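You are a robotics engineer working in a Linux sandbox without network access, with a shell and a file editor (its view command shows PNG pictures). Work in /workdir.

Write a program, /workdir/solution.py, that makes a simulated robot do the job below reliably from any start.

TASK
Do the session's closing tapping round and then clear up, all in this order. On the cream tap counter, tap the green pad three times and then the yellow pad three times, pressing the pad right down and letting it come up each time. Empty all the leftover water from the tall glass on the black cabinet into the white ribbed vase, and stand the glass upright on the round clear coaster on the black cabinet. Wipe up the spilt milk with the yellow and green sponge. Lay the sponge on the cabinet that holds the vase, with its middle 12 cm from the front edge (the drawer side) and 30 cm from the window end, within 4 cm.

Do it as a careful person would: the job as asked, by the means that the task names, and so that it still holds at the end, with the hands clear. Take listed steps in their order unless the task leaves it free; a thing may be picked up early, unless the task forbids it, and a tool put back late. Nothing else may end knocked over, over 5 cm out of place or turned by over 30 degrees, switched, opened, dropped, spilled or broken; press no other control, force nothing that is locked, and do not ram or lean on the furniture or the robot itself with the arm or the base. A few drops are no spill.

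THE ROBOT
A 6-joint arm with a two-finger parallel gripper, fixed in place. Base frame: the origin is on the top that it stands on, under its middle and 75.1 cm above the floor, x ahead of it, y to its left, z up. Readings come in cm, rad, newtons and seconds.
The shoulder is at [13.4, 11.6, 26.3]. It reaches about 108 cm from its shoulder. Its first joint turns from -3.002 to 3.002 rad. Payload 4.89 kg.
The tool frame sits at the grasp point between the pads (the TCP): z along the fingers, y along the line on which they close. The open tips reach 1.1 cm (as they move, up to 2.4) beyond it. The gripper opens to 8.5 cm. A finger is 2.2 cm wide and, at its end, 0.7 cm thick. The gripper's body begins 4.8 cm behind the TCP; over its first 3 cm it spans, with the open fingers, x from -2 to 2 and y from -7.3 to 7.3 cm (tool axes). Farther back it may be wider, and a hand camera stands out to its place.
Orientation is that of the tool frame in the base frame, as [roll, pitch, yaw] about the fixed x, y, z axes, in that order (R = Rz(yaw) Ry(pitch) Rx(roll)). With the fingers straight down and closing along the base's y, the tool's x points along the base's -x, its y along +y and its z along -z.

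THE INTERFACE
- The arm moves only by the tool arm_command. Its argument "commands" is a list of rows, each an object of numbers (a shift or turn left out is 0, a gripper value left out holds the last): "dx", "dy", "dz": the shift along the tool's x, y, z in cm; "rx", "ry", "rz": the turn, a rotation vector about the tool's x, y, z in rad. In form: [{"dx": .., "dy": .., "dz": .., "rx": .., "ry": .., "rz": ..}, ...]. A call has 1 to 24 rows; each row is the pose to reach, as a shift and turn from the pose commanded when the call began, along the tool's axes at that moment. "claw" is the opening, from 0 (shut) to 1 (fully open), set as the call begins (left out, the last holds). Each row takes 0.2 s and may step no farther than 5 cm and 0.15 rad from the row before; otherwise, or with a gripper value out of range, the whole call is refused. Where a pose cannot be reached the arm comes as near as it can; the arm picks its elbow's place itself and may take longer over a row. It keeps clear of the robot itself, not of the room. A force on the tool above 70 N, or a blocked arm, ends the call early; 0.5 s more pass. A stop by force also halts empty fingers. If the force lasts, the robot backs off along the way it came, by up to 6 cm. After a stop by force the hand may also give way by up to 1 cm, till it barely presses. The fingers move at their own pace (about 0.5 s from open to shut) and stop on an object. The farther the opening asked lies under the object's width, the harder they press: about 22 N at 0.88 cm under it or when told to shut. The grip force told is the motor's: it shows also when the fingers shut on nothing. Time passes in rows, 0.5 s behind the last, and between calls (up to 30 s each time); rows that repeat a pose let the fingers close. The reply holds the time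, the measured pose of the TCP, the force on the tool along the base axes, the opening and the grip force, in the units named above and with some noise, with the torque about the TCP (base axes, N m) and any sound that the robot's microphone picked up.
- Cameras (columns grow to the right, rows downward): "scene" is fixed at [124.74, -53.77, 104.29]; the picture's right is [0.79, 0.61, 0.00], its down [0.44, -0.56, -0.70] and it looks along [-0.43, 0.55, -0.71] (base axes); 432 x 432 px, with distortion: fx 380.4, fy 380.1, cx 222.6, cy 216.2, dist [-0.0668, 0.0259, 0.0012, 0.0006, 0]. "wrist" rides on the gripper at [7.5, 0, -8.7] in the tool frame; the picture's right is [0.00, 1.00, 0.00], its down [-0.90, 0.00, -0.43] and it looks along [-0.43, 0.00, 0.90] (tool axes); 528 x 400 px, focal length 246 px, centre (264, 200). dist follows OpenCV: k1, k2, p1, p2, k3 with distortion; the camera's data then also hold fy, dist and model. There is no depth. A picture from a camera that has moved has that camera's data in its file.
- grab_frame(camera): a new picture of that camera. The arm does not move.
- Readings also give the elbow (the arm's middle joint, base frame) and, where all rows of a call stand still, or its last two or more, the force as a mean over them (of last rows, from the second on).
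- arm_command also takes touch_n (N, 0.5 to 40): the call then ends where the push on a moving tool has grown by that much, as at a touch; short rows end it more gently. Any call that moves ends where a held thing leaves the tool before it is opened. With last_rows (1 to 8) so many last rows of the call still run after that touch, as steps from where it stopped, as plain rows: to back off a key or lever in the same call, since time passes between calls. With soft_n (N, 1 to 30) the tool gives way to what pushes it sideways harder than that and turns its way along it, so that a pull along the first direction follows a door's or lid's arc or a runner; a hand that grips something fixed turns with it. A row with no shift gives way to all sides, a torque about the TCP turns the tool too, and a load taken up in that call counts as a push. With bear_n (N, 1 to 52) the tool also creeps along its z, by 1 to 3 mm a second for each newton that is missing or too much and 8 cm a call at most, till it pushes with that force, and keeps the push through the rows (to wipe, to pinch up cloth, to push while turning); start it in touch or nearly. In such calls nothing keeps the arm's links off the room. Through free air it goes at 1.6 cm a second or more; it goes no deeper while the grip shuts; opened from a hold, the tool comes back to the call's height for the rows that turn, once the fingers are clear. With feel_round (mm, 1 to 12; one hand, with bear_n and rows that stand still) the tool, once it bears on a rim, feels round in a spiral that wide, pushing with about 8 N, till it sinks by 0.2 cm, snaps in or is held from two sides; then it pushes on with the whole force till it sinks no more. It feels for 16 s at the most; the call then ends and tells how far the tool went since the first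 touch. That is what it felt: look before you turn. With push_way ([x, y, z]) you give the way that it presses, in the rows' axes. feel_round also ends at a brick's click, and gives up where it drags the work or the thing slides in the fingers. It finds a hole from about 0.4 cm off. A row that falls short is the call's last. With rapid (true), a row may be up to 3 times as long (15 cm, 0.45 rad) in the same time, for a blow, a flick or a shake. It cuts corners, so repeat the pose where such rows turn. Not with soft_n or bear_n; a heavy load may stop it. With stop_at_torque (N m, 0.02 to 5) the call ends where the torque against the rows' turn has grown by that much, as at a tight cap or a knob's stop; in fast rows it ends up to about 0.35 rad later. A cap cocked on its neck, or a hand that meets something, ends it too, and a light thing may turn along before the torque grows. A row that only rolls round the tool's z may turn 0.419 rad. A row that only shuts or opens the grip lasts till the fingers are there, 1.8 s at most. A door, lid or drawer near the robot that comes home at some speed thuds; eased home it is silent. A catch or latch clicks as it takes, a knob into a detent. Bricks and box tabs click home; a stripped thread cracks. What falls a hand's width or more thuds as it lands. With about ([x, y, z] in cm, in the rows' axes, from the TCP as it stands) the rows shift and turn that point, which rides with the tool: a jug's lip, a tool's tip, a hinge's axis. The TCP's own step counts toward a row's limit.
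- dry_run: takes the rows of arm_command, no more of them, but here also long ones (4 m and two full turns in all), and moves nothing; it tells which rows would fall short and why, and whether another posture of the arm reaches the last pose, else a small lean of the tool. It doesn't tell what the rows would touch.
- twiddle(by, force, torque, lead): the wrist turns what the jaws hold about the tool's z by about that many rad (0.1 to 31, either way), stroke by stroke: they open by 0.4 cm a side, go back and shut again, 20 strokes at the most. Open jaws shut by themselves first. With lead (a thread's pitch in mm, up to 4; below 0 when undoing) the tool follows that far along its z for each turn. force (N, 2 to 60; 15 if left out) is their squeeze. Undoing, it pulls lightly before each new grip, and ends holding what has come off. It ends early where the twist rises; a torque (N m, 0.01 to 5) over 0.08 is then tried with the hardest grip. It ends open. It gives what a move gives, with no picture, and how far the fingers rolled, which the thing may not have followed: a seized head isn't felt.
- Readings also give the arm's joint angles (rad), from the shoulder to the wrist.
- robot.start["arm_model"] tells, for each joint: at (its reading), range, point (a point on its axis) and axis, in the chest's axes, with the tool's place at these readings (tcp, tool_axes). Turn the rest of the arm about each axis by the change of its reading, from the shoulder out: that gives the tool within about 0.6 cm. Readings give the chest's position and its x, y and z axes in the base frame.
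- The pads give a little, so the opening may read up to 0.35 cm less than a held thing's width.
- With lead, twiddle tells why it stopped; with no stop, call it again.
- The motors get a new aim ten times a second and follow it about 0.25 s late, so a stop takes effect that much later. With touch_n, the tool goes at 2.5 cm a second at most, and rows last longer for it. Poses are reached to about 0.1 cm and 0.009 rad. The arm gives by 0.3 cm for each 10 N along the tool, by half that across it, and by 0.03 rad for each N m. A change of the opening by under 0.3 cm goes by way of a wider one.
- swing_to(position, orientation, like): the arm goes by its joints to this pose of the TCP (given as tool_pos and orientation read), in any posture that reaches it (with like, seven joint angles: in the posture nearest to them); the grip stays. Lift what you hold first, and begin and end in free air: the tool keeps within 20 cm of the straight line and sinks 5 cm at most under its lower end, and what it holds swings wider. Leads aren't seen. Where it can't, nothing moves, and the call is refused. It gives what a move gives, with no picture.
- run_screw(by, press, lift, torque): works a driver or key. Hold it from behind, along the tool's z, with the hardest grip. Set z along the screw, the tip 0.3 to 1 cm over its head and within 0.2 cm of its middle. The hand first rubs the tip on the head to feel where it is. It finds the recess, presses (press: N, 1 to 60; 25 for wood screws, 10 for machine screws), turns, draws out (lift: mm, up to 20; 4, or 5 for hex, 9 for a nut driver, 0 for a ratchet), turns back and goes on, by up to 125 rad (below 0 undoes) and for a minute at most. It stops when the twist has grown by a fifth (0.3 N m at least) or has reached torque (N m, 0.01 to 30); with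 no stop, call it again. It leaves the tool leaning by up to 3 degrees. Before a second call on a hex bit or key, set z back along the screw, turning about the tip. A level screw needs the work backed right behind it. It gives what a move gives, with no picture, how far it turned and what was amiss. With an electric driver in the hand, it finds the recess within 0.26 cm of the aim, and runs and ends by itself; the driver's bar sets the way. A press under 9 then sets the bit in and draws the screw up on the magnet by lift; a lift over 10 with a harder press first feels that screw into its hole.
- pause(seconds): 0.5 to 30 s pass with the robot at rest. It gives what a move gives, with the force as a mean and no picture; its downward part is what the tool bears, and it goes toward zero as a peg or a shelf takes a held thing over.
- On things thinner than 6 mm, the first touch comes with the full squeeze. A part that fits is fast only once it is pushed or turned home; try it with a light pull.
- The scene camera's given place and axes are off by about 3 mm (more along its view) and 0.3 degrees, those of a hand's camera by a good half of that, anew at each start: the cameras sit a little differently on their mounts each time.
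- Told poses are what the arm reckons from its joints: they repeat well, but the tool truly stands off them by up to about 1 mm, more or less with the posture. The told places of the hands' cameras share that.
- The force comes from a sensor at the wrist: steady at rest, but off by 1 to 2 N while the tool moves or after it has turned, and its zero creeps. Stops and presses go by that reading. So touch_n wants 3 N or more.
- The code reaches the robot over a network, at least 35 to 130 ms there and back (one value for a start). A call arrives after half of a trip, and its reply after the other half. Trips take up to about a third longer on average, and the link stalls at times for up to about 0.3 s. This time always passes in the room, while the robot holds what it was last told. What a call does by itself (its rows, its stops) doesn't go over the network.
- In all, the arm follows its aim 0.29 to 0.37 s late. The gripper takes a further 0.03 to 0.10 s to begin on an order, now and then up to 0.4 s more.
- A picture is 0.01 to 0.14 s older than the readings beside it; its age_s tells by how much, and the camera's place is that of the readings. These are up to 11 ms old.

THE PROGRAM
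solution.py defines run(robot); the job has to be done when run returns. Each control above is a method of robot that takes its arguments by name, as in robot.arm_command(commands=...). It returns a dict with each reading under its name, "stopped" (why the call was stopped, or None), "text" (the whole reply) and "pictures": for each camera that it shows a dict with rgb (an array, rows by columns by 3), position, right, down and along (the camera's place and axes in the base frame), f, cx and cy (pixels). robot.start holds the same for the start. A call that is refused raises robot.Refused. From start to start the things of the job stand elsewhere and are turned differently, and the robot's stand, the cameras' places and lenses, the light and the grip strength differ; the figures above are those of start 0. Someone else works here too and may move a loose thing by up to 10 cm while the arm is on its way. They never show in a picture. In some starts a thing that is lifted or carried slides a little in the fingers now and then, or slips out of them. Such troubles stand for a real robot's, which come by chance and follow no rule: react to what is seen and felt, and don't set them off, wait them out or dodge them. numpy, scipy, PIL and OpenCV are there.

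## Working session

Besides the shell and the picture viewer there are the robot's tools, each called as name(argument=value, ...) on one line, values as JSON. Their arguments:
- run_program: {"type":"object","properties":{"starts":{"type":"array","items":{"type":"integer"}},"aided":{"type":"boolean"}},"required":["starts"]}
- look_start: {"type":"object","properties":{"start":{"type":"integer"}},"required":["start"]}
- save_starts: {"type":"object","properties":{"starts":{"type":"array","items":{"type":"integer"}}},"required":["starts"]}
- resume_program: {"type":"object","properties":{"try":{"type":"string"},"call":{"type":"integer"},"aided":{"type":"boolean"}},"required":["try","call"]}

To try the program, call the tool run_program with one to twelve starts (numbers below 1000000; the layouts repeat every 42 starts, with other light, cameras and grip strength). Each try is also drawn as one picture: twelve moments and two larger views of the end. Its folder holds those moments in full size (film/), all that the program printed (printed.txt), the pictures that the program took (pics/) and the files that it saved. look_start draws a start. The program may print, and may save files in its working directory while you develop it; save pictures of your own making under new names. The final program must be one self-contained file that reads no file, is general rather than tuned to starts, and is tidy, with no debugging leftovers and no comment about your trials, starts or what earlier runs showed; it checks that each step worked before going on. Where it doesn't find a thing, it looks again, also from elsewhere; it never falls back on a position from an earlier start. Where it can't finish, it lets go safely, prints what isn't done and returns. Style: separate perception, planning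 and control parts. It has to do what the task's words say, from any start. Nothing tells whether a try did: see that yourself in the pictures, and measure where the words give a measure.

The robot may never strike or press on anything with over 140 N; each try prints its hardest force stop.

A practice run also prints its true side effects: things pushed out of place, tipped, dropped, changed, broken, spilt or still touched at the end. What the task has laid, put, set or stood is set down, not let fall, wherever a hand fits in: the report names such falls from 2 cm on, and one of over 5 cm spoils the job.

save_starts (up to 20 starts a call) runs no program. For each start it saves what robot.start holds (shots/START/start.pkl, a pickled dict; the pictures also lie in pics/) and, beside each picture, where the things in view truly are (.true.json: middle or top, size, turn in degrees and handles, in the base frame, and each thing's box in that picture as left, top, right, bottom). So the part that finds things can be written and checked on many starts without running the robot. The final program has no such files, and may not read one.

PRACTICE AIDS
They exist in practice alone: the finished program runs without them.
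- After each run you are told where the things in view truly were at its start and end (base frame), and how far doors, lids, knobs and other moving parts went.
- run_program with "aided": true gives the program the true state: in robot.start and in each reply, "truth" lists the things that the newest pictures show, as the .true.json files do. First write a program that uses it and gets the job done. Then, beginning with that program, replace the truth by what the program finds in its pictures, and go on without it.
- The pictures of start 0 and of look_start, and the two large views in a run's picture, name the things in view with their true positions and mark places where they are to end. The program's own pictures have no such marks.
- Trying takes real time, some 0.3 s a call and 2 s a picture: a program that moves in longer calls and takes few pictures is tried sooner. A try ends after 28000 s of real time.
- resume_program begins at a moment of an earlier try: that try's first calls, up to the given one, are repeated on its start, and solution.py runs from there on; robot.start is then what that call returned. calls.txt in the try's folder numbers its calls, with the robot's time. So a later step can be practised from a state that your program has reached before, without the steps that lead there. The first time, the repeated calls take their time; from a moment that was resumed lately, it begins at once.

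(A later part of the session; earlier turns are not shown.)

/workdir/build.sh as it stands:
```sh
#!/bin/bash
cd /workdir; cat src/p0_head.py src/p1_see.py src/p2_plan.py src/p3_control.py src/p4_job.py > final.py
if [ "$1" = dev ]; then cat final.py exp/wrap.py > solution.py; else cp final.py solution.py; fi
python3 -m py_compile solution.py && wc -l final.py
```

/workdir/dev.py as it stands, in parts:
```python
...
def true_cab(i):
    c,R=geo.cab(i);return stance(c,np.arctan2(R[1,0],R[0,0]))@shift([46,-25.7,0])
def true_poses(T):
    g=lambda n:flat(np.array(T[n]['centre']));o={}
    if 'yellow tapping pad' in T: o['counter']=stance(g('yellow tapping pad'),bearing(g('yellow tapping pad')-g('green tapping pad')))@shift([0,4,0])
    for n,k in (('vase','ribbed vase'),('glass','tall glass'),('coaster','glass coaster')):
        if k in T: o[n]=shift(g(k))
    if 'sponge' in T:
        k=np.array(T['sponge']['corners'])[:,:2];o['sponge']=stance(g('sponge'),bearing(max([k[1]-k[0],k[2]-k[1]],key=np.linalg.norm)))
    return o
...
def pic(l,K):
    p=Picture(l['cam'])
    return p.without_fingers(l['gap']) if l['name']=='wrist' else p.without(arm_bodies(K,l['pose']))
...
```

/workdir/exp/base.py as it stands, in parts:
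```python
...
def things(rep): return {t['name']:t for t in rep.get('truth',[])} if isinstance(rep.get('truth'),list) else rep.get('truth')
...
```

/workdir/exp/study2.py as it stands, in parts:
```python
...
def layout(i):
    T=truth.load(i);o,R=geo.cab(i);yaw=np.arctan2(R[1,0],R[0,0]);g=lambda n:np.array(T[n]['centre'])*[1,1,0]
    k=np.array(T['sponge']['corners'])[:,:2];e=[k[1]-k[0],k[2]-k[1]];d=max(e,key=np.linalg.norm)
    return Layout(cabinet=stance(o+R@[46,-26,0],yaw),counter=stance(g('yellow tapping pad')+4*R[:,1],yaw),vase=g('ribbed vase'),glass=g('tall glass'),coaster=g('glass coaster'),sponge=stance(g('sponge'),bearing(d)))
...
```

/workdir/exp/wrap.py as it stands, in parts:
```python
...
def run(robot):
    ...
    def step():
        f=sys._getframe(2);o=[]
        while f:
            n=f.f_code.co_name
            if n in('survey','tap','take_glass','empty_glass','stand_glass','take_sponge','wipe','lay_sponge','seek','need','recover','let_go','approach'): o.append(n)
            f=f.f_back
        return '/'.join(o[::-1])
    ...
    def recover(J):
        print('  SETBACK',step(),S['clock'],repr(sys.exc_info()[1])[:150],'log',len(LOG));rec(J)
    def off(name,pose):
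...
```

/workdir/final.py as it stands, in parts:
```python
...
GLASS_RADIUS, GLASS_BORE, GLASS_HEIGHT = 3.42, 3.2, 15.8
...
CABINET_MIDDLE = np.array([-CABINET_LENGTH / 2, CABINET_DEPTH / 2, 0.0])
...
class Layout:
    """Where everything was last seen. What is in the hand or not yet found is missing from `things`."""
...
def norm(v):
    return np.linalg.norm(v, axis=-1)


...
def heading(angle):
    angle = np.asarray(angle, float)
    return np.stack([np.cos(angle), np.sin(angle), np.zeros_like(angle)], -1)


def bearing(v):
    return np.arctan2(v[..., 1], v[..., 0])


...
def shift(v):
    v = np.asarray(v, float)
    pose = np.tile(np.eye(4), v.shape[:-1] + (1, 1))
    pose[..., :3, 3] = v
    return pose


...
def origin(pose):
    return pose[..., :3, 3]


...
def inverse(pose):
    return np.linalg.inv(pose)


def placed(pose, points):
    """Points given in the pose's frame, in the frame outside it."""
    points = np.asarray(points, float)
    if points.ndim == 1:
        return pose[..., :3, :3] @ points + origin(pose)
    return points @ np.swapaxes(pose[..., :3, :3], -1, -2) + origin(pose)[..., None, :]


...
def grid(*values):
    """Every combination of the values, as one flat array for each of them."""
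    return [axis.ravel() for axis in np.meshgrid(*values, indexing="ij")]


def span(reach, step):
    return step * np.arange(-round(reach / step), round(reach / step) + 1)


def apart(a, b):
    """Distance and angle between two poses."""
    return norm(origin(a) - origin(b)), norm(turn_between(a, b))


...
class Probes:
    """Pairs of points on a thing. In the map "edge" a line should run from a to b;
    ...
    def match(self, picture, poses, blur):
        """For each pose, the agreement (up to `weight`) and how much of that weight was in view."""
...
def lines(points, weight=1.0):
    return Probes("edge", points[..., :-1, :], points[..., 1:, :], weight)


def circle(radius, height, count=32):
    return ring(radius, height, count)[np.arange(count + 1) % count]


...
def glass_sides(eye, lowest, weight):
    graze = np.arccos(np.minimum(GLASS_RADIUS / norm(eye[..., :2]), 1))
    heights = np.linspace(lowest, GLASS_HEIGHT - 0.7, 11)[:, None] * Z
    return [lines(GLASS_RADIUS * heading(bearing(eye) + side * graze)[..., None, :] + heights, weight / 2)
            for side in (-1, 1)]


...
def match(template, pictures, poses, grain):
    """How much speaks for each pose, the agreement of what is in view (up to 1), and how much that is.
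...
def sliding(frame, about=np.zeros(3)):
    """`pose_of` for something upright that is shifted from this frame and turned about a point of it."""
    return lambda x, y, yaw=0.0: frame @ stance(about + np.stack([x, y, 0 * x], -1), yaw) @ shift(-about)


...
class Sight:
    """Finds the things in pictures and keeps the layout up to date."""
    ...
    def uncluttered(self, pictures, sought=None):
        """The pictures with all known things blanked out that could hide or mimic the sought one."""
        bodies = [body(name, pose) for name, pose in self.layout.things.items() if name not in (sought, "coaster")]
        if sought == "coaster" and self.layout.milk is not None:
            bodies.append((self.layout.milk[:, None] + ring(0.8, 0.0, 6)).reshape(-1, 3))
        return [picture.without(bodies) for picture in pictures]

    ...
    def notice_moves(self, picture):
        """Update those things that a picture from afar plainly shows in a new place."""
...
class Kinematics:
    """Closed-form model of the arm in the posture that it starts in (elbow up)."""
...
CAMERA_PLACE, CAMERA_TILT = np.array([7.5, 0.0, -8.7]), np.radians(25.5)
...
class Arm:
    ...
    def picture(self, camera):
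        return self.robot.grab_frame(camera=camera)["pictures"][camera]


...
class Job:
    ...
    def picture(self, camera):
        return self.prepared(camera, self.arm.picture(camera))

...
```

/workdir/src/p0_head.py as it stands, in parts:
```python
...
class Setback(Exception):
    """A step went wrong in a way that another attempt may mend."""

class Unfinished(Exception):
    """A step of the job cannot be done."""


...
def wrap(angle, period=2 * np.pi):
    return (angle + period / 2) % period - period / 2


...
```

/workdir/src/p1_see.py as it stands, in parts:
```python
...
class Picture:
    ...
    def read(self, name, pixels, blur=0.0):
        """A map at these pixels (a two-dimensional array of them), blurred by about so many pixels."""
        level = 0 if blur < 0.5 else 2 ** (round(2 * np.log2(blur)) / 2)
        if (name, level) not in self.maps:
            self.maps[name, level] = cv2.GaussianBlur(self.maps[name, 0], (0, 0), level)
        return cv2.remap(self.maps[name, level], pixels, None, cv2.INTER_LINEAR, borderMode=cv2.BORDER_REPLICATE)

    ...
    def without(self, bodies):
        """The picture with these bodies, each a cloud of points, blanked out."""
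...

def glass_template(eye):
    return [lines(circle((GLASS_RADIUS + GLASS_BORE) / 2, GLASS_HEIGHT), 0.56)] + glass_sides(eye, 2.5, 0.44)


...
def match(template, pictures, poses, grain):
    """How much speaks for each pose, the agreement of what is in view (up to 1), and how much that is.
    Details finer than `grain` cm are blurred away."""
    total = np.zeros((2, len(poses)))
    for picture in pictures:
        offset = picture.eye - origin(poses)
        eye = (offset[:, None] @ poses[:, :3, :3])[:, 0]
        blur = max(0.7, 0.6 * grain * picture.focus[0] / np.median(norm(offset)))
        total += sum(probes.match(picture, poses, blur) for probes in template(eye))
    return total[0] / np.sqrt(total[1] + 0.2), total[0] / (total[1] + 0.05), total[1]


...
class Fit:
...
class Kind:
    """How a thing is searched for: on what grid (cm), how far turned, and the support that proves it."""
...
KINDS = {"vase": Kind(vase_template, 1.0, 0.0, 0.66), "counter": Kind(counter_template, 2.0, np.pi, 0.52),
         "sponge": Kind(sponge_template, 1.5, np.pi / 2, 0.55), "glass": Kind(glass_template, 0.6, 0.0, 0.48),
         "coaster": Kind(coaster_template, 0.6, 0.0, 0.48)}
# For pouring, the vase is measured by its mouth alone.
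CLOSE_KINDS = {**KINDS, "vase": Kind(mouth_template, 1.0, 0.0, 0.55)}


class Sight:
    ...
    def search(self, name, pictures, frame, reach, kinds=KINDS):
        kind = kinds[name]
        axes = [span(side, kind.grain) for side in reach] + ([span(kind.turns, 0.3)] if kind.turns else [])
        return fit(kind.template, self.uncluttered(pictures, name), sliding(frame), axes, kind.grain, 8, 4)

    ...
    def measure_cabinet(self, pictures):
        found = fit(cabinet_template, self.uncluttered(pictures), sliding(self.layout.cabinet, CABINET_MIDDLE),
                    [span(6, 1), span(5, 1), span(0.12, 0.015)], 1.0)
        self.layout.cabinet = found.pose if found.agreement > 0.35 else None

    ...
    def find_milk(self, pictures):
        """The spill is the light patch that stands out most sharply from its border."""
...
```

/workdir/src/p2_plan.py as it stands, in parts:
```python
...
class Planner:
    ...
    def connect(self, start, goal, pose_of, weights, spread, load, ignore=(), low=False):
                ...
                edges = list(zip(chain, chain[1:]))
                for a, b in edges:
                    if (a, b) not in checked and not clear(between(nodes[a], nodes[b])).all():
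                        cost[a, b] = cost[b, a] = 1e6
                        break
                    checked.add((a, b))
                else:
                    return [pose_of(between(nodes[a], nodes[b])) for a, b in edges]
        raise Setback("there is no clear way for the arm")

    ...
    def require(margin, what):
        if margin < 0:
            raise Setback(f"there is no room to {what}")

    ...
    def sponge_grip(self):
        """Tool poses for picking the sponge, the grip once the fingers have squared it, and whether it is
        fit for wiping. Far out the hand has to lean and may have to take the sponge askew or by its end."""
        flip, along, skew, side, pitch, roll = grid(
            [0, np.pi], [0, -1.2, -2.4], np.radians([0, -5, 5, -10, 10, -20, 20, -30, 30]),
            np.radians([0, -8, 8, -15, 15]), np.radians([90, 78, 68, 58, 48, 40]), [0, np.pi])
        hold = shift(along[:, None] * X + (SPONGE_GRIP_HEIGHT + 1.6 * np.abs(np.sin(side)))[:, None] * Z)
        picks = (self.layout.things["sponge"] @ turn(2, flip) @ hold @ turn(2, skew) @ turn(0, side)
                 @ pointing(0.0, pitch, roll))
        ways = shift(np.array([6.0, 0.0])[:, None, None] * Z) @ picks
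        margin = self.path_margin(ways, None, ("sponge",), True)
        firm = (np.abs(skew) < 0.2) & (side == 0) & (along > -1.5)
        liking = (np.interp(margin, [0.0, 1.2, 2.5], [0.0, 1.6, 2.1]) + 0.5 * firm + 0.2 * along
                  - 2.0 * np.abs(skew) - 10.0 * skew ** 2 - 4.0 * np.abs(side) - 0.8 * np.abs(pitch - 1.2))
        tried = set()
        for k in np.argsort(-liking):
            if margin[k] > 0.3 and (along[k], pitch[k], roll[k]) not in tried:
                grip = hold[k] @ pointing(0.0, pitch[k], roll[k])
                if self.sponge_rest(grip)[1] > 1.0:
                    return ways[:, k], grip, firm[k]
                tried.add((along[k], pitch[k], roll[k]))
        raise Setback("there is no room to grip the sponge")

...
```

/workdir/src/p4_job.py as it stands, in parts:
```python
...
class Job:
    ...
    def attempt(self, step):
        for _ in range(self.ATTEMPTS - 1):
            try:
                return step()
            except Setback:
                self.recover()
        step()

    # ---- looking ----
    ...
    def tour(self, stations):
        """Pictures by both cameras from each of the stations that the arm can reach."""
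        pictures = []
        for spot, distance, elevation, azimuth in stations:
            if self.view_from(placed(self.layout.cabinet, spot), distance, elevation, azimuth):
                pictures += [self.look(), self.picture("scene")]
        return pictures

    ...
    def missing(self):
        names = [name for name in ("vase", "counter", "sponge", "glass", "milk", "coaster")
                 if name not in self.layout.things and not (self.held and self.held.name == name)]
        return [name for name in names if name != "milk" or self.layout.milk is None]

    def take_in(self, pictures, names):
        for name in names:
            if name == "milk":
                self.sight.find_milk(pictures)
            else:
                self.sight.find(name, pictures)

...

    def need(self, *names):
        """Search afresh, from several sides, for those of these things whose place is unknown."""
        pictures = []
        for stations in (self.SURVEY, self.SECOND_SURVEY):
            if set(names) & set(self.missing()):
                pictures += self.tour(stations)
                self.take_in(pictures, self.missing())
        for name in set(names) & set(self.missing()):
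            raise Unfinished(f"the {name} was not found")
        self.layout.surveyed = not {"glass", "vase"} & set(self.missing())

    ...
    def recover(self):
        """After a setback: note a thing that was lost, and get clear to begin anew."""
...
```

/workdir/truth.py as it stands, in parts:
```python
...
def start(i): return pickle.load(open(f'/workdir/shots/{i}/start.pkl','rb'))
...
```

View /workdir/tmp/a.png

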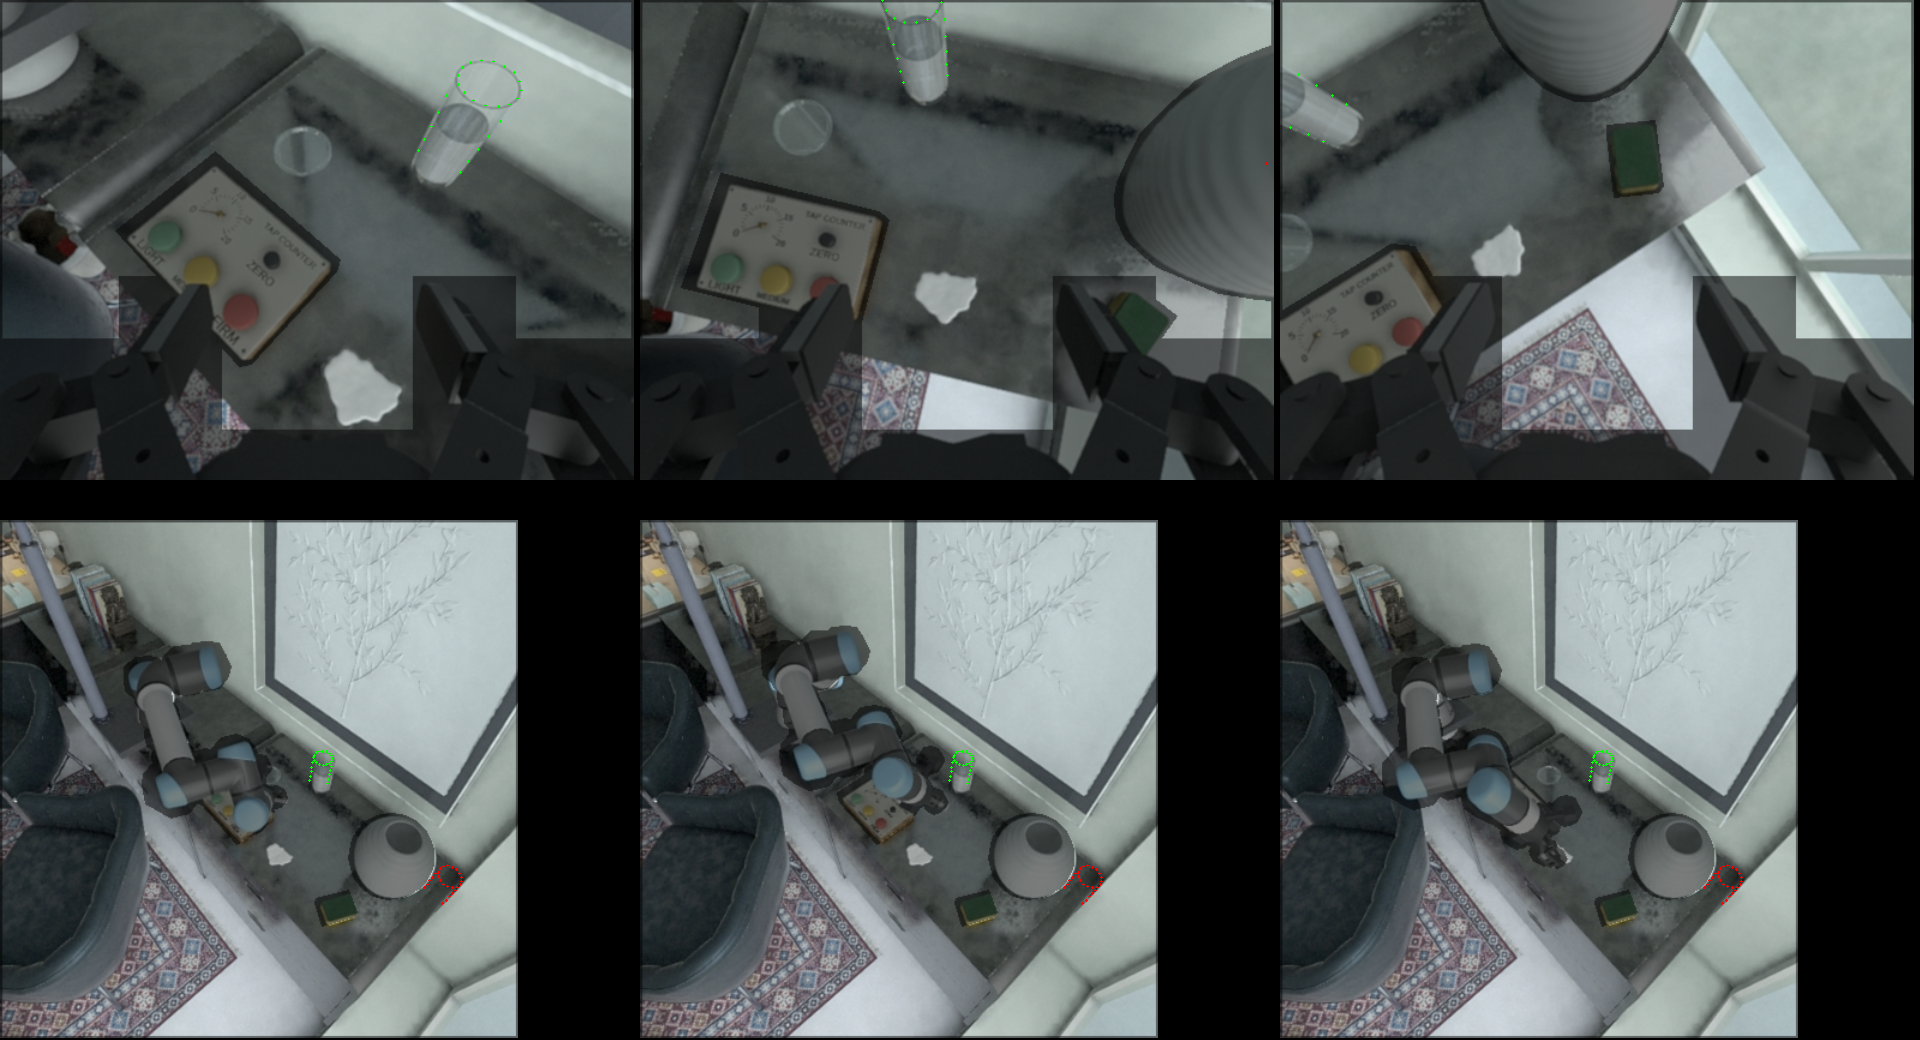

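```bash
cd /workdir; cat logs.py; cat py; ls runs | sed 's/_start.*//' | sort | uniq -c | tr '\n' ' '; cat > exp/surveyset.py <<'E'
from dev import *
import json,glob,re,os,pickle
from PIL import Image
def data(f):
    d=json.load(open(f[:-4]+'.json'));d['rgb']=np.array(Image.open(f).convert('RGB'));return d
def tool(d):
    A=np.array([d['right'],d['down'],d['along']]).T
    B=np.array([[0,1,0],[-np.cos(CAMERA_TILT),0,-np.sin(CAMERA_TILT)],[-np.sin(CAMERA_TILT),0,np.cos(CAMERA_TILT)]]).T
    p=np.eye(4);p[:3,:3]=A@B.T;p[:3,3]=np.array(d['position'])-p[:3,:3]@CAMERA_PLACE;return p
def runs():
    seen={}
    for r in sorted(glob.glob('/workdir/runs/*_start*')):
        fs=sorted(glob.glob(r+'/pics/*.png'))[2:10]
        if [f[-9:-4] for f in fs]==['scene','wrist']+['wrist','scene']*3: seen[int(re.findall(r'start(\d+)',r)[0])]=(r,fs)
    return seen
def load(n,fs):
    K=Kinematics(truth.start(n%42));P=[]
    for w,s in ((1,0),(2,3),(4,5),(6,7)):
        dw,ds=data(fs[w]),data(fs[s]);p=tool(dw)
        P+=[pic(dict(cam=dw,name='wrist',gap=8.5,pose=p),K),pic(dict(cam=ds,name='scene',gap=8.5,pose=p),K)]
    return K,P,true_poses(truth.load(n%42)),true_cab(n%42)
if __name__=='__main__':
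    R=runs();print(len(R),[(n,os.path.basename(r)[:3]) for n,(r,_) in R.items()])
E
./py exp/surveyset.py
```

```text
import pickle,glob,re,numpy as np,cv2,mont,sys
def runs(pattern='*'):
    return sorted(glob.glob(f'/workdir/runs/{pattern}/log.pkl'),key=lambda p:[int(x) for x in re.findall(r'\d+',p)])
def load(p): return pickle.load(open(p,'rb'))
def name(p): return p.split('/')[-2]
def pick(L,tag,cam='wrist'): return [l for l in L if l['tag']==tag and l.get('name','wrist')==cam]
if __name__=='__main__':
    pat,n,scale=sys.argv[1],int(sys.argv[2]),float(sys.argv[3]);ims=[]
    for p in runs(pat):
        L=load(p)
        for t in sys.argv[4:]:
            tag,_,cam=t.partition(':')
            for l in pick(L,tag,cam or 'wrist')[:1]:
                im=cv2.resize(l['cam']['rgb'][...,::-1],None,fx=scale,fy=scale,interpolation=cv2.INTER_AREA);cv2.putText(im,f"{name(p)} {tag}",(5,15),0,0.5,(0,255,255),1);ims.append(im)
    cv2.imwrite('tmp/a.png',mont.mont(ims,n))
#!/bin/bash
PYTHONPATH=$PYTHONPATH:/workdir exec python3 "$@"
      1 002       1 005       1 006       1 007       1 008       1 009       1 010       1 011       6 012       3 013       8 014       1 015       1 016       2 017       2 018      10 019       1 020       1 021       1 022       1 023       1 024       1 025       1 026       1 027       1 028       1 029       4 030       1 031      12 032       1 033       1 034       1 035       1 036       1 037      10 038      12 039      12 040      12 041      12 042 78 [(7, '013'), (8, '013'), (9, '013'), (10, '014'), (11, '014'), (13, '014'), (19, '014'), (25, '014'), (34, '038'), (40, '014'), (41, '014'), (56, '019'), (57, '032'), (59, '019'), (60, '038'), (61, '038'), (62, '019'), (65, '032'), (67, '019'), (71, '019'), (82, '038'), (1, '032'), (17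, '038'), (20, '032'), (29, '032'), (35, '038'), (37, '038'), (52, '038'), (14, '038'), (22, '038'), (1008, '039'), (1109, '039'), (1210, '039'), (1311, '039'), (1412, '039'), (1513, '039'), (1614, '039'), (1715, '039'), (1816, '039'), (1917, '039'), (2018, '039'), (2119, '039'), (158311, '040'), (218370, '040'), (341858, '040'), (345248, '040'), (354063, '040'), (42426, '040'), (495940, '040'), (514179, '040'), (643321, '040'), (648076, '040'), (731981, '040'), (73889, '040'), (142866, '041'), (20567, '041'), (222176, '041'), (253125, '041'), (300792, '041'), (345688, '041'), (387188, '041'), (526533, '041'), (538518, '041'), (564259, '041'), (750857, '041'), (792397, '041'), (101553, '042'), (176884, '042'), (184543, '042'), (193535, '042'), (210003, '042'), (294048, '042'), (462136, '042'), (4996, '042'), (546313, '042'), (614726, '042'), (714497, '042'), (9846, '042')]
```

```bash
cd /workdir; cat > exp/t_gl.py <<'E'
from exp.surveyset import *
import sys
def probes(eye):
    side=heading(bearing(eye)+np.pi/2)[...,None,:];front=heading(bearing(eye))[...,None,:]
    h=np.linspace(1.5,7,6)[:,None]*Z
    body=[Probes('light',s*2.2*side+h,s*4.4*side+h,0.5,0.25) for s in (-1,1)]
    h2=np.linspace(8,14,6)[:,None]*Z
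    top=[Probes('light',s*2.2*side+h2,s*4.4*side+h2,0.5,0.15) for s in (-1,1)]
    a=heading(bearing(eye)[...,None]+np.linspace(-1.2,1.2,7))
    foot=[Probes('light',2.0*a+0.5*Z,4.4*a,1.0,0.2)]
    return [[lines(circle((GLASS_RADIUS + GLASS_BORE) / 2, GLASS_HEIGHT), 1.0)],glass_sides(eye,2.5,1.0),body,top,foot]
out={}
part=int(sys.argv[1])
for k,(n,(r,fs)) in enumerate(runs().items()):
    if k%2!=part: continue
    K,P,T,cab=load(n,fs)
    lay=Layout(cab,{k:v for k,v in T.items() if k in('vase','counter','sponge')});S=Sight(lay)
    U=S.uncluttered(P,'glass')
    x,y=span(43,0.6),span(24,0.6);poses=sliding(cab@shift(CABINET_MIDDLE))(*grid(x,y))
    M=np.zeros((len(U),5,2,len(poses)),np.float16)
    for i,u in enumerate(U):
        offset=u.eye-origin(poses);eye=(offset[:,None]@poses[:,:3,:3])[:,0]
        blur=max(0.7,0.6*0.6*u.focus[0]/np.median(norm(offset)))
        for j,g in enumerate(probes(eye)): M[i,j]=sum(p.match(u,poses,blur) for p in g)
    out[n]=dict(M=M,e=norm(origin(poses)-origin(T['glass'])).astype(np.float16),loc=placed(inverse(cab),origin(poses))[:,:2].astype(np.float16))
pickle.dump(out,open(f'tmp/gl{part}.pkl','wb'))
E
time (./py exp/t_gl.py 0 & ./py exp/t_gl.py 1; wait)
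cat > exp/t_gl2.py <<'E'
import pickle,numpy as np
D={**pickle.load(open('tmp/gl0.pkl','rb')),**pickle.load(open('tmp/gl1.pkl','rb'))}
def ev(w,pw,show=False):
    R=[]
    for n,d in D.items():
        t=np.einsum('i,j,ijkl->kl',np.array(pw,np.float32),np.array(w,np.float32),d['M'].astype(np.float32))
        s=t[0]/np.sqrt(t[1]+0.2);a=np.where(d['e']<1.3,s,-9).argmax();b=np.where(d['e']>4,s,-9).argmax()
        R.append((n,s[a],s[b],t[1][a],t[1][b],*d['loc'][b]))
    R=np.array(R);q=R[:,1]/R[:,2];pt=R[:,1]/np.maximum(1,R[:,3])**.25;pf=R[:,2]/np.maximum(1,R[:,4])**.25
    print(w,np.round(pw,2),'ratio',np.sort(q)[:5].round(2),'med %.2f'%np.median(q),'| true proof',np.sort(pt)[:3].round(2),'false',np.sort(pf)[-3:].round(2))
    if show: np.set_printoptions(suppress=True);print(R[np.argsort(q)[:6]].round(2))
ALL=[0,0,1,1,1,1,1,1];W=[0,0,1,0,1,0,1,0];T=[0,0,1,1/3,1,1/3,1,1/3];T2=[0,0,1,1/6,1,1/6,1,1/6]
for w in ([.56,.44,0,0,0],[.4,.3,.3,0,0],[.4,.25,.2,0,.15],[.35,.25,.2,.1,.1],[.45,.35,.12,0,.08],[.3,.2,.3,0,.2],[.5,.25,.25,0,0]):
    for pw in (ALL,T,T2,W): ev(w,pw,pw is T and w[0] in(.56,))
    print()
E
./py exp/t_gl2.py
```

```text
[0.56, 0.44, 0, 0, 0] [0 0 1 1 1 1 1 1] ratio [0.87 0.88 0.91 0.96 0.96] med 1.49 | true proof [0.43 0.43 0.45] false [0.72 0.72 0.73]
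[0.56, 0.44, 0, 0, 0] [0.   0.   1.   0.33 1.   0.33 1.   0.33] ratio [1.33 1.37 1.43 1.47 1.51] med 1.99 | true proof [0.42 0.42 0.43] false [0.4  0.41 0.47]
[[345248.        0.57      0.43      1.73      1.64    -17.8       3.9 ]
 [  9846.        0.67      0.49      3.32      3.03    -64.       26.7 ]
 [    20.        0.47      0.33      1.2       3.07    -42.41      9.9 ]
 [462136.        0.56      0.38      2.95      1.09     -2.8      27.91]
 [    40.        0.61      0.4       2.53      2.98    -46.        3.9 ]
 [    60.        0.59      0.39      2.6       2.48    -46.        4.5 ]]
[0.56, 0.44, 0, 0, 0] [0.   0.   1.   0.17 1.   0.17 1.   0.17] ratio [1.3  1.32 1.4  1.43 1.55] med 1.99 | true proof [0.41 0.43 0.44] false [0.4  0.4  0.45]
[0.56, 0.44, 0, 0, 0] [0 0 1 0 1 0 1 0] ratio [1.17 1.17 1.24 1.34 1.46] med 1.94 | true proof [0.41 0.42 0.43] false [0.43 0.43 0.44]

[0.4, 0.3, 0.3, 0, 0] [0 0 1 1 1 1 1 1] ratio [1.12 1.14 1.23 1.26 1.27] med 1.57 | true proof [0.64 0.66 0.66] false [0.68 0.7  0.78]
[0.4, 0.3, 0.3, 0, 0] [0.   0.   1.   0.33 1.   0.33 1.   0.33] ratio [1.09 1.37 1.38 1.39 1.43] med 1.69 | true proof [0.53 0.62 0.62] false [0.54 0.56 0.56]
[0.4, 0.3, 0.3, 0, 0] [0.   0.   1.   0.17 1.   0.17 1.   0.17] ratio [1.03 1.3  1.31 1.36 1.39] med 1.66 | true proof [0.5  0.56 0.61] false [0.55 0.57 0.59]
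[0.4, 0.3, 0.3, 0, 0] [0 0 1 0 1 0 1 0] ratio [0.96 1.09 1.23 1.27 1.27] med 1.57 | true proof [0.46 0.47 0.57] false [0.59 0.6  0.62]

[0.4, 0.25, 0.2, 0, 0.15] [0 0 1 1 1 1 1 1] ratio [1.14 1.14 1.15 1.17 1.18] med 1.52 | true proof [0.69 0.71 0.72] false [0.64 0.64 0.67]
[0.4, 0.25, 0.2, 0, 0.15] [0.   0.   1.   0.33 1.   0.33 1.   0.33] ratio [1.11 1.2  1.29 1.3  1.31] med 1.59 | true proof [0.64 0.66 0.67] false [0.59 0.59 0.61]
[0.4, 0.25, 0.2, 0, 0.15] [0.   0.   1.   0.17 1.   0.17 1.   0.17] ratio [1.05 1.21 1.29 1.29 1.31] med 1.57 | true proof [0.59 0.63 0.66] false [0.58 0.59 0.61]
[0.4, 0.25, 0.2, 0, 0.15] [0 0 1 0 1 0 1 0] ratio [0.98 1.14 1.23 1.23 1.24] med 1.56 | true proof [0.54 0.58 0.58] false [0.61 0.61 0.63]

[0.35, 0.25, 0.2, 0.1, 0.1] [0 0 1 1 1 1 1 1] ratio [0.97 1.03 1.15 1.26 1.27] med 1.63 | true proof [0.69 0.7  0.71] false [0.67 0.68 0.75]
[0.35, 0.25, 0.2, 0.1, 0.1] [0.   0.   1.   0.33 1.   0.33 1.   0.33] ratio [1.04 1.18 1.22 1.28 1.29] med 1.68 | true proof [0.65 0.66 0.66] false [0.59 0.6  0.6 ]
[0.35, 0.25, 0.2, 0.1, 0.1] [0.   0.   1.   0.17 1.   0.17 1.   0.17] ratio [1.06 1.15 1.2  1.24 1.28] med 1.67 | true proof [0.58 0.61 0.64] false [0.6 0.6 0.6]
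[0.35, 0.25, 0.2, 0.1, 0.1] [0 0 1 0 1 0 1 0] ratio [1.07 1.08 1.08 1.14 1.22] med 1.58 | true proof [0.49 0.57 0.59] false [0.62 0.63 0.63]

[0.45, 0.35, 0.12, 0, 0.08] [0 0 1 1 1 1 1 1] ratio [1.18 1.29 1.31 1.36 1.41] med 1.83 | true proof [0.6  0.61 0.62] false [0.69 0.73 0.77]
[0.45, 0.35, 0.12, 0, 0.08] [0.   0.   1.   0.33 1.   0.33 1.   0.33] ratio [1.3  1.45 1.47 1.53 1.56] med 1.99 | true proof [0.55 0.58 0.59] false [0.43 0.43 0.48]
[0.45, 0.35, 0.12, 0, 0.08] [0.   0.   1.   0.17 1.   0.17 1.   0.17] ratio [1.22 1.38 1.46 1.49 1.51] med 1.98 | true proof [0.51 0.57 0.58] false [0.45 0.45 0.5 ]
[0.45, 0.35, 0.12, 0, 0.08] [0 0 1 0 1 0 1 0] ratio [1.14 1.3  1.36 1.37 1.37] med 1.90 | true proof [0.47 0.53 0.54] false [0.48 0.48 0.52]

[0.3, 0.2, 0.3, 0, 0.2] [0 0 1 1 1 1 1 1] ratio [0.99 1.   1.01 1.01 1.02] med 1.32 | true proof [0.8  0.8  0.83] false [0.83 0.84 0.85]
[0.3, 0.2, 0.3, 0, 0.2] [0.   0.   1.   0.33 1.   0.33 1.   0.33] ratio [0.97 1.05 1.1  1.11 1.12] med 1.35 | true proof [0.73 0.74 0.76] false [0.75 0.77 0.79]
[0.3, 0.2, 0.3, 0, 0.2] [0.   0.   1.   0.17 1.   0.17 1.   0.17] ratio [0.94 1.06 1.11 1.15 1.15] med 1.36 | true proof [0.69 0.7  0.71] false [0.74 0.76 0.78]
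[0.3, 0.2, 0.3, 0, 0.2] [0 0 1 0 1 0 1 0] ratio [0.9  1.04 1.08 1.11 1.11] med 1.34 | true proof [0.61 0.64 0.65] false [0.75 0.76 0.77]

[0.5, 0.25, 0.25, 0, 0] [0 0 1 1 1 1 1 1] ratio [1.14 1.21 1.3  1.31 1.33] med 1.64 | true proof [0.57 0.61 0.61] false [0.65 0.67 0.73]
[0.5, 0.25, 0.25, 0, 0] [0.   0.   1.   0.33 1.   0.33 1.   0.33] ratio [1.18 1.39 1.48 1.49 1.52] med 1.83 | true proof [0.5  0.58 0.58] false [0.46 0.47 0.52]
[0.5, 0.25, 0.25, 0, 0] [0.   0.   1.   0.17 1.   0.17 1.   0.17] ratio [1.14 1.32 1.38 1.5  1.51] med 1.83 | true proof [0.47 0.55 0.58] false [0.48 0.49 0.53]
[0.5, 0.25, 0.25, 0, 0] [0 0 1 0 1 0 1 0] ratio [1.06 1.16 1.3  1.35 1.37] med 1.71 | true proof [0.43 0.47 0.54] false [0.52 0.53 0.55]

real	0m47.517s
user	1m30.840s
sys	0m2.333s
```

```bash
cd /workdir; cp -r src src_v042; python3 - <<'E'
import re
def sub(f,a,b):
    s=open(f).read();assert s.count(a)==1,(f,a,s.count(a));open(f,'w').write(s.replace(a,b))
f='src/p1_see.py'
sub(f,'''    Details finer than `grain` cm are blurred away."""
''','''    Details finer than `grain` cm are blurred away. Pictures from one place count as one together."""
''')
sub(f,'''        total += sum(probes.match(picture, poses, blur) for probes in template(eye))
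''','''        alike = sum(norm(other.eye - picture.eye) < 1.0 for other in pictures)
        total += sum(probes.match(picture, poses, blur) for probes in template(eye)) / alike
''')
sub(f,'''def glass_template(eye):
    return [lines(circle((GLASS_RADIUS + GLASS_BORE) / 2, GLASS_HEIGHT), 0.56)] + glass_sides(eye, 2.5, 0.44)
''','''def glass_outline_template(eye, weight=1.0):
    rim = lines(circle((GLASS_RADIUS + GLASS_BORE) / 2, GLASS_HEIGHT), 0.56 * weight)
    return [rim] + glass_sides(eye, 2.5, 0.44 * weight)


def glass_template(eye):
    """Its lower part is also lighter than the dark top beside it and in front of it."""
    towards, heights = bearing(eye)[..., None], np.linspace(1.5, 7.0, 6)[:, None] * Z
    front, beside = heading(towards + span(1.2, 0.4)), heading(towards + np.pi / 2)
    flanks = [Probes("light", 2.2 * side + heights, 4.4 * side + heights, 0.06, 0.25) for side in (beside, -beside)]
    return glass_outline_template(eye, 0.8) + flanks + [Probes("light", 2.0 * front + 0.5 * Z, 4.4 * front, 0.08, 0.2)]
''')
sub(f,'''# For pouring, the vase is measured by its mouth alone.
CLOSE_KINDS = {**KINDS, "vase": Kind(mouth_template, 1.0, 0.0, 0.55)}
''','''# From near by, the vase is measured by its mouth alone and the glass by its outline.
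CLOSE_KINDS = {**KINDS, "vase": Kind(mouth_template, 1.0, 0.0, 0.55),
               "glass": Kind(glass_outline_template, 0.6, 0.0, 0.48)}
''')
E
cat > exp/t_find.py <<'E'
from exp.surveyset import *
import sys
part=int(sys.argv[1]);out=[]
for k,(n,(r,fs)) in enumerate(runs().items()):
    if k%2!=part: continue
    K,P,T,cab=load(n,fs)
    lay=Layout(cab);S=Sight(lay);P=P[2:]
    for name in ('vase','counter','sponge','glass','milk','coaster'):
        if name=='milk': S.find_milk(P);continue
        fr=lay.cabinet@shift(CABINET_MIDDLE)
        f=S.search(name,P,fr,(43,24))
        def near(f,P):
            q=[p for p in P if norm(p.eye-origin(f.pose))<S.NEAR]
            return S.search(name,q,f.pose,(3,3)) if q else Fit(f.pose,0,0,0)
        c=near(f,P)
        Q=[x.without([body(name,T[name],1.5)]) for x in P]
        g=S.search(name,Q,fr,(43,24));h=near(g,Q)
        out.append((n,name,norm(origin(f.pose)-origin(T[name])),f.support,f.support/max(1,f.shown)**.25,norm(origin(c.pose)-origin(T[name])),c.support,c.shown,g.support,g.support/max(1,g.shown)**.25,h.support))
        lay.things[name]=T[name]
    lay.cabinet=cab@shift([1.5,-1,0]);S.measure_cabinet(P);out.append((n,'cab',*err(lay.cabinet,cab)))
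pickle.dump(out,open(f'tmp/find{part}.pkl','wb'))
E
cat > exp/t_find2.py <<'E'
import pickle,numpy as np
np.set_printoptions(suppress=True,linewidth=200)
D=pickle.load(open('tmp/find0.pkl','rb'))+pickle.load(open('tmp/find1.pkl','rb'))
for name in ('vase','counter','sponge','glass','coaster'):
    R=np.array([(d[0],)+d[2:] for d in D if d[1]==name],float);lo=lambda v:np.sort(v)[:5].round(2);hi=lambda v:np.sort(v)[-5:].round(2)
    print(name,'\n err',hi(R[:,1]),'near err',hi(R[:,4]),'\n proof',lo(R[:,3]),'false proof',hi(R[:,8]),'ratio',lo(R[:,2]/R[:,7]),R[np.argsort(R[:,2]/R[:,7])[:3],0],'\n near sup',lo(R[:,5]),R[np.argsort(R[:,5])[:3],0],'false near',hi(R[:,9]))
R=np.array([d[2:] for d in D if d[1]=='cab']);print('cab',R.min(0),R.max(0),R.mean(0).round(2))
E
time (./py exp/t_find.py 0 & ./py exp/t_find.py 1; wait); ./py exp/t_find2.py
```

```text
vase 
 err [0.75 0.81 0.9  0.91 1.11] near err [0.51 0.52 0.54 0.67 0.9 ] 
 proof [0.53 0.65 0.66 0.73 0.75] false proof [0.41 0.41 0.43 0.44 0.48] ratio [1.46 1.78 1.86 1.94 2.12] [  1715.   1614. 546313.] 
 near sup [0.53 0.54 0.55 0.56 0.57] [193535. 538518.   1412.] false near [0.4  0.41 0.41 0.42 0.46]
counter 
 err [0.54 0.56 0.65 0.71 0.74] near err [0.59 0.63 0.66 0.7  0.73] 
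 proof [0.85 0.89 0.9  0.9  0.92] false proof [0.31 0.32 0.32 0.32 0.32] ratio [3.09 3.16 3.34 3.54 3.6 ] [  1412. 462136.   1816.] 
 near sup [0.96 0.97 0.98 0.99 1.  ] [  13.   52. 1816.] false near [0.31 0.31 0.31 0.32 0.32]
sponge 
 err [0.49 0.5  0.54 0.58 0.58] near err [0.49 0.52 0.56 0.6  0.66] 
 proof [0.58 0.63 0.65 0.65 0.68] false proof [0.25 0.25 0.25 0.31 0.33] ratio [2.56 2.87 3.31 3.45 3.69] [564259.   1715.     11.] 
 near sup [0.67 0.71 0.71 0.71 0.72] [210003. 495940.   1715.] false near [0.29 0.29 0.3  0.31 0.33]
glass 
 err [0.55 0.59 0.66 0.67 0.74] near err [0.59 0.62 0.66 0.66 0.68] 
 proof [0.68 0.7  0.7  0.71 0.71] false proof [0.47 0.49 0.49 0.5  0.5 ] ratio [1.49 1.57 1.61 1.67 1.69] [     1.     20. 354063.] 
 near sup [0.7  0.7  0.73 0.73 0.75] [750857.     71.   1715.] false near [0.62 0.63 0.67 0.68 0.72]
coaster 
 err [0.61 0.62 0.62 0.63 0.81] near err [0.53 0.55 0.56 0.61 0.74] 
 proof [0.71 0.73 0.79 0.8  0.82] false proof [0.45 0.46 0.47 0.49 0.53] ratio [1.94 2.09 2.19 2.2  2.23] [1917.   60.   65.] 
 near sup [0.53 0.65 0.67 0.68 0.72] [  35. 1614.   60.] false near [0.51 0.51 0.55 0.57 0.59]
cab [-1.  -0.2 -0.4] [0.3 0.8 0.5] [-0.26  0.28  0.03]
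real	4m51.589s
user	9m18.462s
sys	0m2.323s
```

```bash
cd /workdir; python3 - <<'E'
def sub(f,a,b):
    s=open(f).read();assert s.count(a)==1,(f,a,s.count(a));open(f,'w').write(s.replace(a,b))
f='src/p1_see.py'
sub(f,'''"glass": Kind(glass_template, 0.6, 0.0, 0.48),
         "coaster": Kind(coaster_template, 0.6, 0.0, 0.48)}''','''"glass": Kind(glass_template, 0.6, 0.0, 0.58),
         "coaster": Kind(coaster_template, 0.6, 0.0, 0.58)}''')
sub(f,'''               "glass": Kind(glass_outline_template, 0.6, 0.0, 0.48)}
''','''               "glass": Kind(glass_outline_template, 0.6, 0.0, 0.48), "coaster": Kind(coaster_template, 0.6, 0.0, 0.48)}
''')
f='src/p0_head.py'
sub(f,'''class Unfinished(Exception):''','''class NoRoom(Setback):
    """No plan was found, perhaps because a thing is not where it is taken to be."""


class Unfinished(Exception):''')
f='src/p2_plan.py'
sub(f,'raise Setback("there is no clear way for the arm")','raise NoRoom("there is no clear way for the arm")')
sub(f,'raise Setback(f"there is no room to {what}")','raise NoRoom(f"there is no room to {what}")')
sub(f,'raise Setback("there is no room to grip the sponge")','raise NoRoom("there is no room to grip the sponge")')
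f='src/p4_job.py'
sub(f,'''        for _ in range(self.ATTEMPTS - 1):
            try:
                return step()
            except Setback:
                self.recover()
        step()
''','''        setback = None
        for _ in range(self.ATTEMPTS):
            try:
                if setback:
                    self.recover()
                if isinstance(setback, NoRoom) and not self.held:
                    self.review()
                return step()
            except Setback as newest:
                setback = newest
        raise setback
''')
sub(f,'''    def need(self, *names):''','''    def review(self):
        """Find all things anew, from more sides and from a height that is safe wherever the glass stands."""
        self.layout.surveyed = False
        self.take_in(self.tour(self.SECOND_SURVEY + self.SURVEY), KINDS)
        self.layout.surveyed = not {"glass", "vase"} & set(self.missing())

    def need(self, *names):''')
s=open('exp/wrap.py').read()
s=s.replace("repr(sys.exc_info()[1])[:150]","repr(sys._getframe(1).f_locals.get('setback') or sys.exc_info()[1])[:150]").replace("'recover','let_go'","'recover','review','let_go'")
open('exp/wrap.py','w').write(s)
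E
./build.sh; awk 'length>120' solution.py; cat exp/t_checks.py | head -60; cat exp/fake.py
```

```text
1601 final.py
from dev import *
import dev,sys,re
R={};F=[]
of=dev.fit
def spy(*a,**k):
    f=of(*a,**k);F.append(f);return f
dev.fit=spy
def add(k,*v): R.setdefault(k,[]).append((run,)+v)
for p in logs.runs(sys.argv[1]):
    run=logs.name(p);L=logs.load(p);n=int(re.findall(r'start(\d+)',p)[0]);K=Kinematics(truth.start(n%42));T=true_poses(truth.load(n%42))
    for i,l in enumerate(L):
        if l['name']!='wrist': continue
        lay=Layout(**l['layout']);S=Sight(lay);t=l['tag'];h=l['held'];F.clear()
        if t.endswith('take_glass') and not h:
            st=stance(origin(lay.things['glass']),bearing(l['pose'][:3,2]));S.gripped_glass(Picture(l['cam']),st);add('gripped',F[-1].support,norm(origin(F[-1].pose)-origin(st)),abs(l['gap']-6.84))
        elif h and h['name']=='glass':
            e=l['pose']@inverse(h['grip'])@inverse(h['bias']);r=S.slipped_glass(Picture(l['cam']),e,h['grip'][2,3])
            d=(9,9) if r is None else apart(r,e)
            add('held '+t.split('/')[0][:5]+'/'+t.split('/')[-1][:5],F[0].support,F[1].support-F[0].support,d[0],d[1])
        elif t=='stand_glass':
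            P=pic(l,K);ok=S.track('glass',P);g=F[-1];last=lay.things['coaster'];ok2=S.track('coaster',P);c=F[-1]
            add('stood glass',g.support,norm(flat(origin(g.pose)-origin(T['coaster']))));add('stood coaster',c.support,norm(origin(lay.things['coaster'])-origin(T['coaster'])),norm(flat(origin(lay.things['coaster'])-origin(lay.things['glass']))))
        elif t in('wipe','lay_sponge') and not h and 'sponge' in lay.things:
            S.sponge_clings(pic(l,K),4.5);add('clings',F[-1].support,F[-1].pose[2,3])
        elif t=='lay_sponge/seek':
            S.track('sponge',pic(l,K));add('laid',F[-1].support,norm(origin(F[-1].pose)-placed(lay.cabinet,SPONGE_GOAL)))
        elif t=='tap':
            S.needle(pic(l,K));add('needle',F[-1].support)
for k,v in R.items():
    a=np.array([x[1:] for x in v],float);print(k,len(v))
    for c in range(a.shape[1]):
        o=np.argsort(a[:,c]);print('   col',c,'low',a[o[:4],c].round(2),v[o[0]][0],'med %.2f'%np.median(a[:,c]),'high',a[o[-4:],c].round(2),v[o[-1]][0])
"""dry run of the Job with a kinematic arm and noisy truth"""
from dev import *
import dev,sys,io,contextlib,traceback
from multiprocessing import Pool
from exp.study4 import world
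class Refused(Exception): pass
def one(a):
    i,seed,move=a
    rng=np.random.default_rng(1000*seed+i);true,TP=world(i);out=[];st=truth.start(i)
    class R:
        start=st;Refused=Refused
    J=Job(R);A=J.arm;S=J.sight;lay=J.layout;W=dict(m=9,t=0,held=None,wiped=0)
    def noisy(p,s,y=0): return shift(np.r_[rng.normal(0,s,2),0])@p@turn(2,rng.normal(0,y))
    if move:
        n=['sponge','glass','coaster'][seed%3]
        for _ in range(200):
            old=true.things.pop(n);p=shift(heading(rng.uniform(0,7))*rng.uniform(4,10))@old@turn(2,rng.uniform(-.4,.4)*(n=='sponge'));l=placed(inverse(true.cabinet),origin(p))
            d=min(TP.distance(origin(p)+h*Z) if 0 else TP.distance((origin(p)+h*Z)[None])[0] for h in (2,8,15))
            if d>9.5 and l[1]>7 and l[1]<46.5 and -84<l[0]<-12 and KDTree(true.milk).query(origin(p))[0]>7: true.things[n]=p;out.append('moved %s to %s'%(n,l[:2].round(0)));break
            true.things[n]=old
    def send(poses,**o):
        steps=np.concatenate([A.pose[None],poses]);d,a=apart(steps[:-1],steps[1:])
        if d.max()>5 or a.max()>0.15 or len(poses)>24: raise Refused('row %.1f %.2f'%(d.max(),a.max()))
        A.stopped=None;W['t']+=0.2*len(poses)+0.6
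        if 'touch_n' in o:
            if J.held: z=(poses@inverse(J.held.grip))[:,2,3]-(0.5 if J.held.name=='glass' else 0)
            elif A.gap<1: z=poses[:,2,3]-6.7
            else: z=np.ones(len(poses))
            if z.min()<0: poses=poses[:np.argmax(z<0)+1];A.stopped='touch';A.clicks+=1
        sl=TP.arm.solve(poses)[1].min()
        if sl<-0.3: out.append('REACH %.1f'%sl)
        ign=('sponge','glass','counter','coaster') if poses[:,2,3].min()<14 else ()
        m=TP.margin(poses,J.load(),ign,True).min()
        if m<W['m']: W['m']=m;W['at']=[f.name for f in traceback.extract_stack()][-7:-2]
        A.pose=poses[-1];return not A.stopped
    def claw(o):
        A.gap=8.5*o;A.squeeze=0
        if o<0.7:
            for n,g in (('glass',6.7),('sponge',3.7)):
                if n in true.things and norm(flat(origin(A.pose)-origin(true.things[n])))<3.5 and A.pose[2,3]<13: A.gap,A.squeeze=g,8;W['held']=(n,inverse(A.pose)@true.things.pop(n));break
        elif W['held']:
            n,r=W['held'];p=A.pose@r;true.things[n]=stance(flat(origin(p)),yaw_of(p));W['held']=None
    A.send=send;A.claw=claw;A.pinch=claw;A.rest=lambda s:None;A.picture=lambda c:None;wt=iter([4,1]*99);A.weight=lambda:next(wt)
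    J.picture=lambda c:None;J.look=lambda:None;dev.Picture=lambda d:None
    def find(n,p): 
        if n in true.things: lay.things[n]=noisy(true.things[n],0.3,0.02*(n in('sponge','counter')))
    def track(n,p): lay.things[n]=noisy(true.things[n],0.2,0.012*(n in('sponge','counter')));return True
    def cab(p): lay.cabinet=true.cabinet@shift([rng.normal(-.2,.45),rng.normal(.3,.4),0])@shift(CABINET_MIDDLE)@turn(2,rng.normal(0,0.005))@shift(-CABINET_MIDDLE)
    def milk(p): lay.milk=true.milk
    def left(p):
        W['wiped']+=1;return None if len(p)<2 else []
    S.find,S.track,S.find_cabinet,S.measure_cabinet,S.find_milk,S.milk_left=find,track,cab,cab,milk,left
    S.notice_moves=lambda p:None;S.needle=lambda p:None;S.gripped_glass=lambda p,e:e;S.sponge_clings=lambda p,l:False
    rec=J.recover
    def recover(): out.append('SETBACK %r'%(sys.exc_info()[1],));rec()
    J.recover=recover;ts=J.take_sponge;N=[0]
    def take():
        N[0]+=not J.held;ts()
    J.take_sponge=take
    b=io.StringIO()
    try:
        with contextlib.redirect_stdout(b): J.run()
    except Exception: out.append(traceback.format_exc())
    ok='is done' in b.getvalue()
    return ok,W['m'],'%2d/%d %s t %.0f picks %d minmargin %.1f %s %s'%(i,seed,'ok' if ok else b.getvalue().strip()[:60],W['t'],N[0],W['m'],W.get('at') if W['m']<0 else '',' '.join(out))
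if __name__=='__main__':
    seeds=range(int(sys.argv[1]),int(sys.argv[2]));move=int(sys.argv[3]);L=[int(x) for x in sys.argv[4:]] or range(42)
    with Pool(2) as p: R=p.map(one,[(i,s,move) for s in seeds for i in L],1)
    for ok,m,t in R:
        if not ok or m<-0.2 or 'SETBACK' in t or 'REACH' in t or len(R)<50: print(t)
    print(sum(r[0] for r in R),'of',len(R))
```

```bash
cd /workdir; sed -i "s/out.append('SETBACK %r'%(sys.exc_info()\[1\],))/out.append('SETBACK %r'%(sys._getframe(1).f_locals.get('setback') or sys.exc_info()[1],))/" exp/fake.py
cat > exp/t_notice.py <<'E'
from dev import *
import sys,re,collections
C=collections.Counter();rng=np.random.default_rng(1);bad=[]
for p in logs.runs(sys.argv[1]):
    L=logs.load(p);n=int(re.findall(r'start(\d+)',p)[0]);K=Kinematics(truth.start(n%42));seen=set()
    for i,l in enumerate(L):
        t=l['tag']
        if l['name']!='scene' or t.startswith('survey') or t in seen: continue
        seen.add(t);P=pic(l,K)
        if l['held']: P=P.without([body(l['held']['name'],l['pose']@inverse(l['held']['grip']),1.0)])
        lay=Layout(**copy.deepcopy(l['layout']));S=Sight(lay);old=dict(lay.things);S.notice_moves(P)
        for k in old:
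            d=apart(old[k],lay.things[k])[0];C['still',k,'changed' if d>1.5 else 'kept']+=1
            if d>1.5: bad.append((logs.name(p),i,t,k,round(d,1)))
        for k in ('glass','coaster'):
            if k not in old or (k=='coaster' and t.startswith(('wipe','lay'))): continue
            lay.things=dict(old);lay.things[k]=shift(heading(rng.uniform(0,7))*rng.uniform(5,10))@old[k];w=lay.things[k];S.notice_moves(P)
            C['moved',k,'empty' if t.startswith(('wipe','lay')) else '','right' if apart(old[k],lay.things[k])[0]<2 else 'missed' if lay.things[k] is w else 'wrong']+=1
for k in sorted(C): print(k,C[k])
print(bad)
E
time (./py exp/t_notice.py '03[89]*' > tmp/n1.txt & ./py exp/t_notice.py '04[01]*' > tmp/n2.txt; wait); cat tmp/n1.txt tmp/n2.txt
```

```text
('moved', 'coaster', '', 'missed') 53
('moved', 'coaster', '', 'right') 33
('moved', 'glass', '', 'missed') 34
('moved', 'glass', '', 'right') 10
('moved', 'glass', 'empty', 'missed') 55
('moved', 'glass', 'empty', 'right') 8
('still', 'coaster', 'kept') 149
('still', 'counter', 'kept') 149
('still', 'glass', 'kept') 107
('still', 'sponge', 'kept') 107
('still', 'vase', 'kept') 149
[]
('moved', 'coaster', '', 'missed') 55
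('moved', 'coaster', '', 'right') 41
('moved', 'glass', '', 'missed') 45
('moved', 'glass', '', 'right') 3
('moved', 'glass', 'empty', 'missed') 68
('moved', 'glass', 'empty', 'right') 1
('still', 'coaster', 'kept') 165
('still', 'counter', 'kept') 165
('still', 'glass', 'kept') 117
('still', 'sponge', 'kept') 119
('still', 'vase', 'kept') 165
[]
real	0m28.547s
user	0m51.837s
sys	0m1.010s
```

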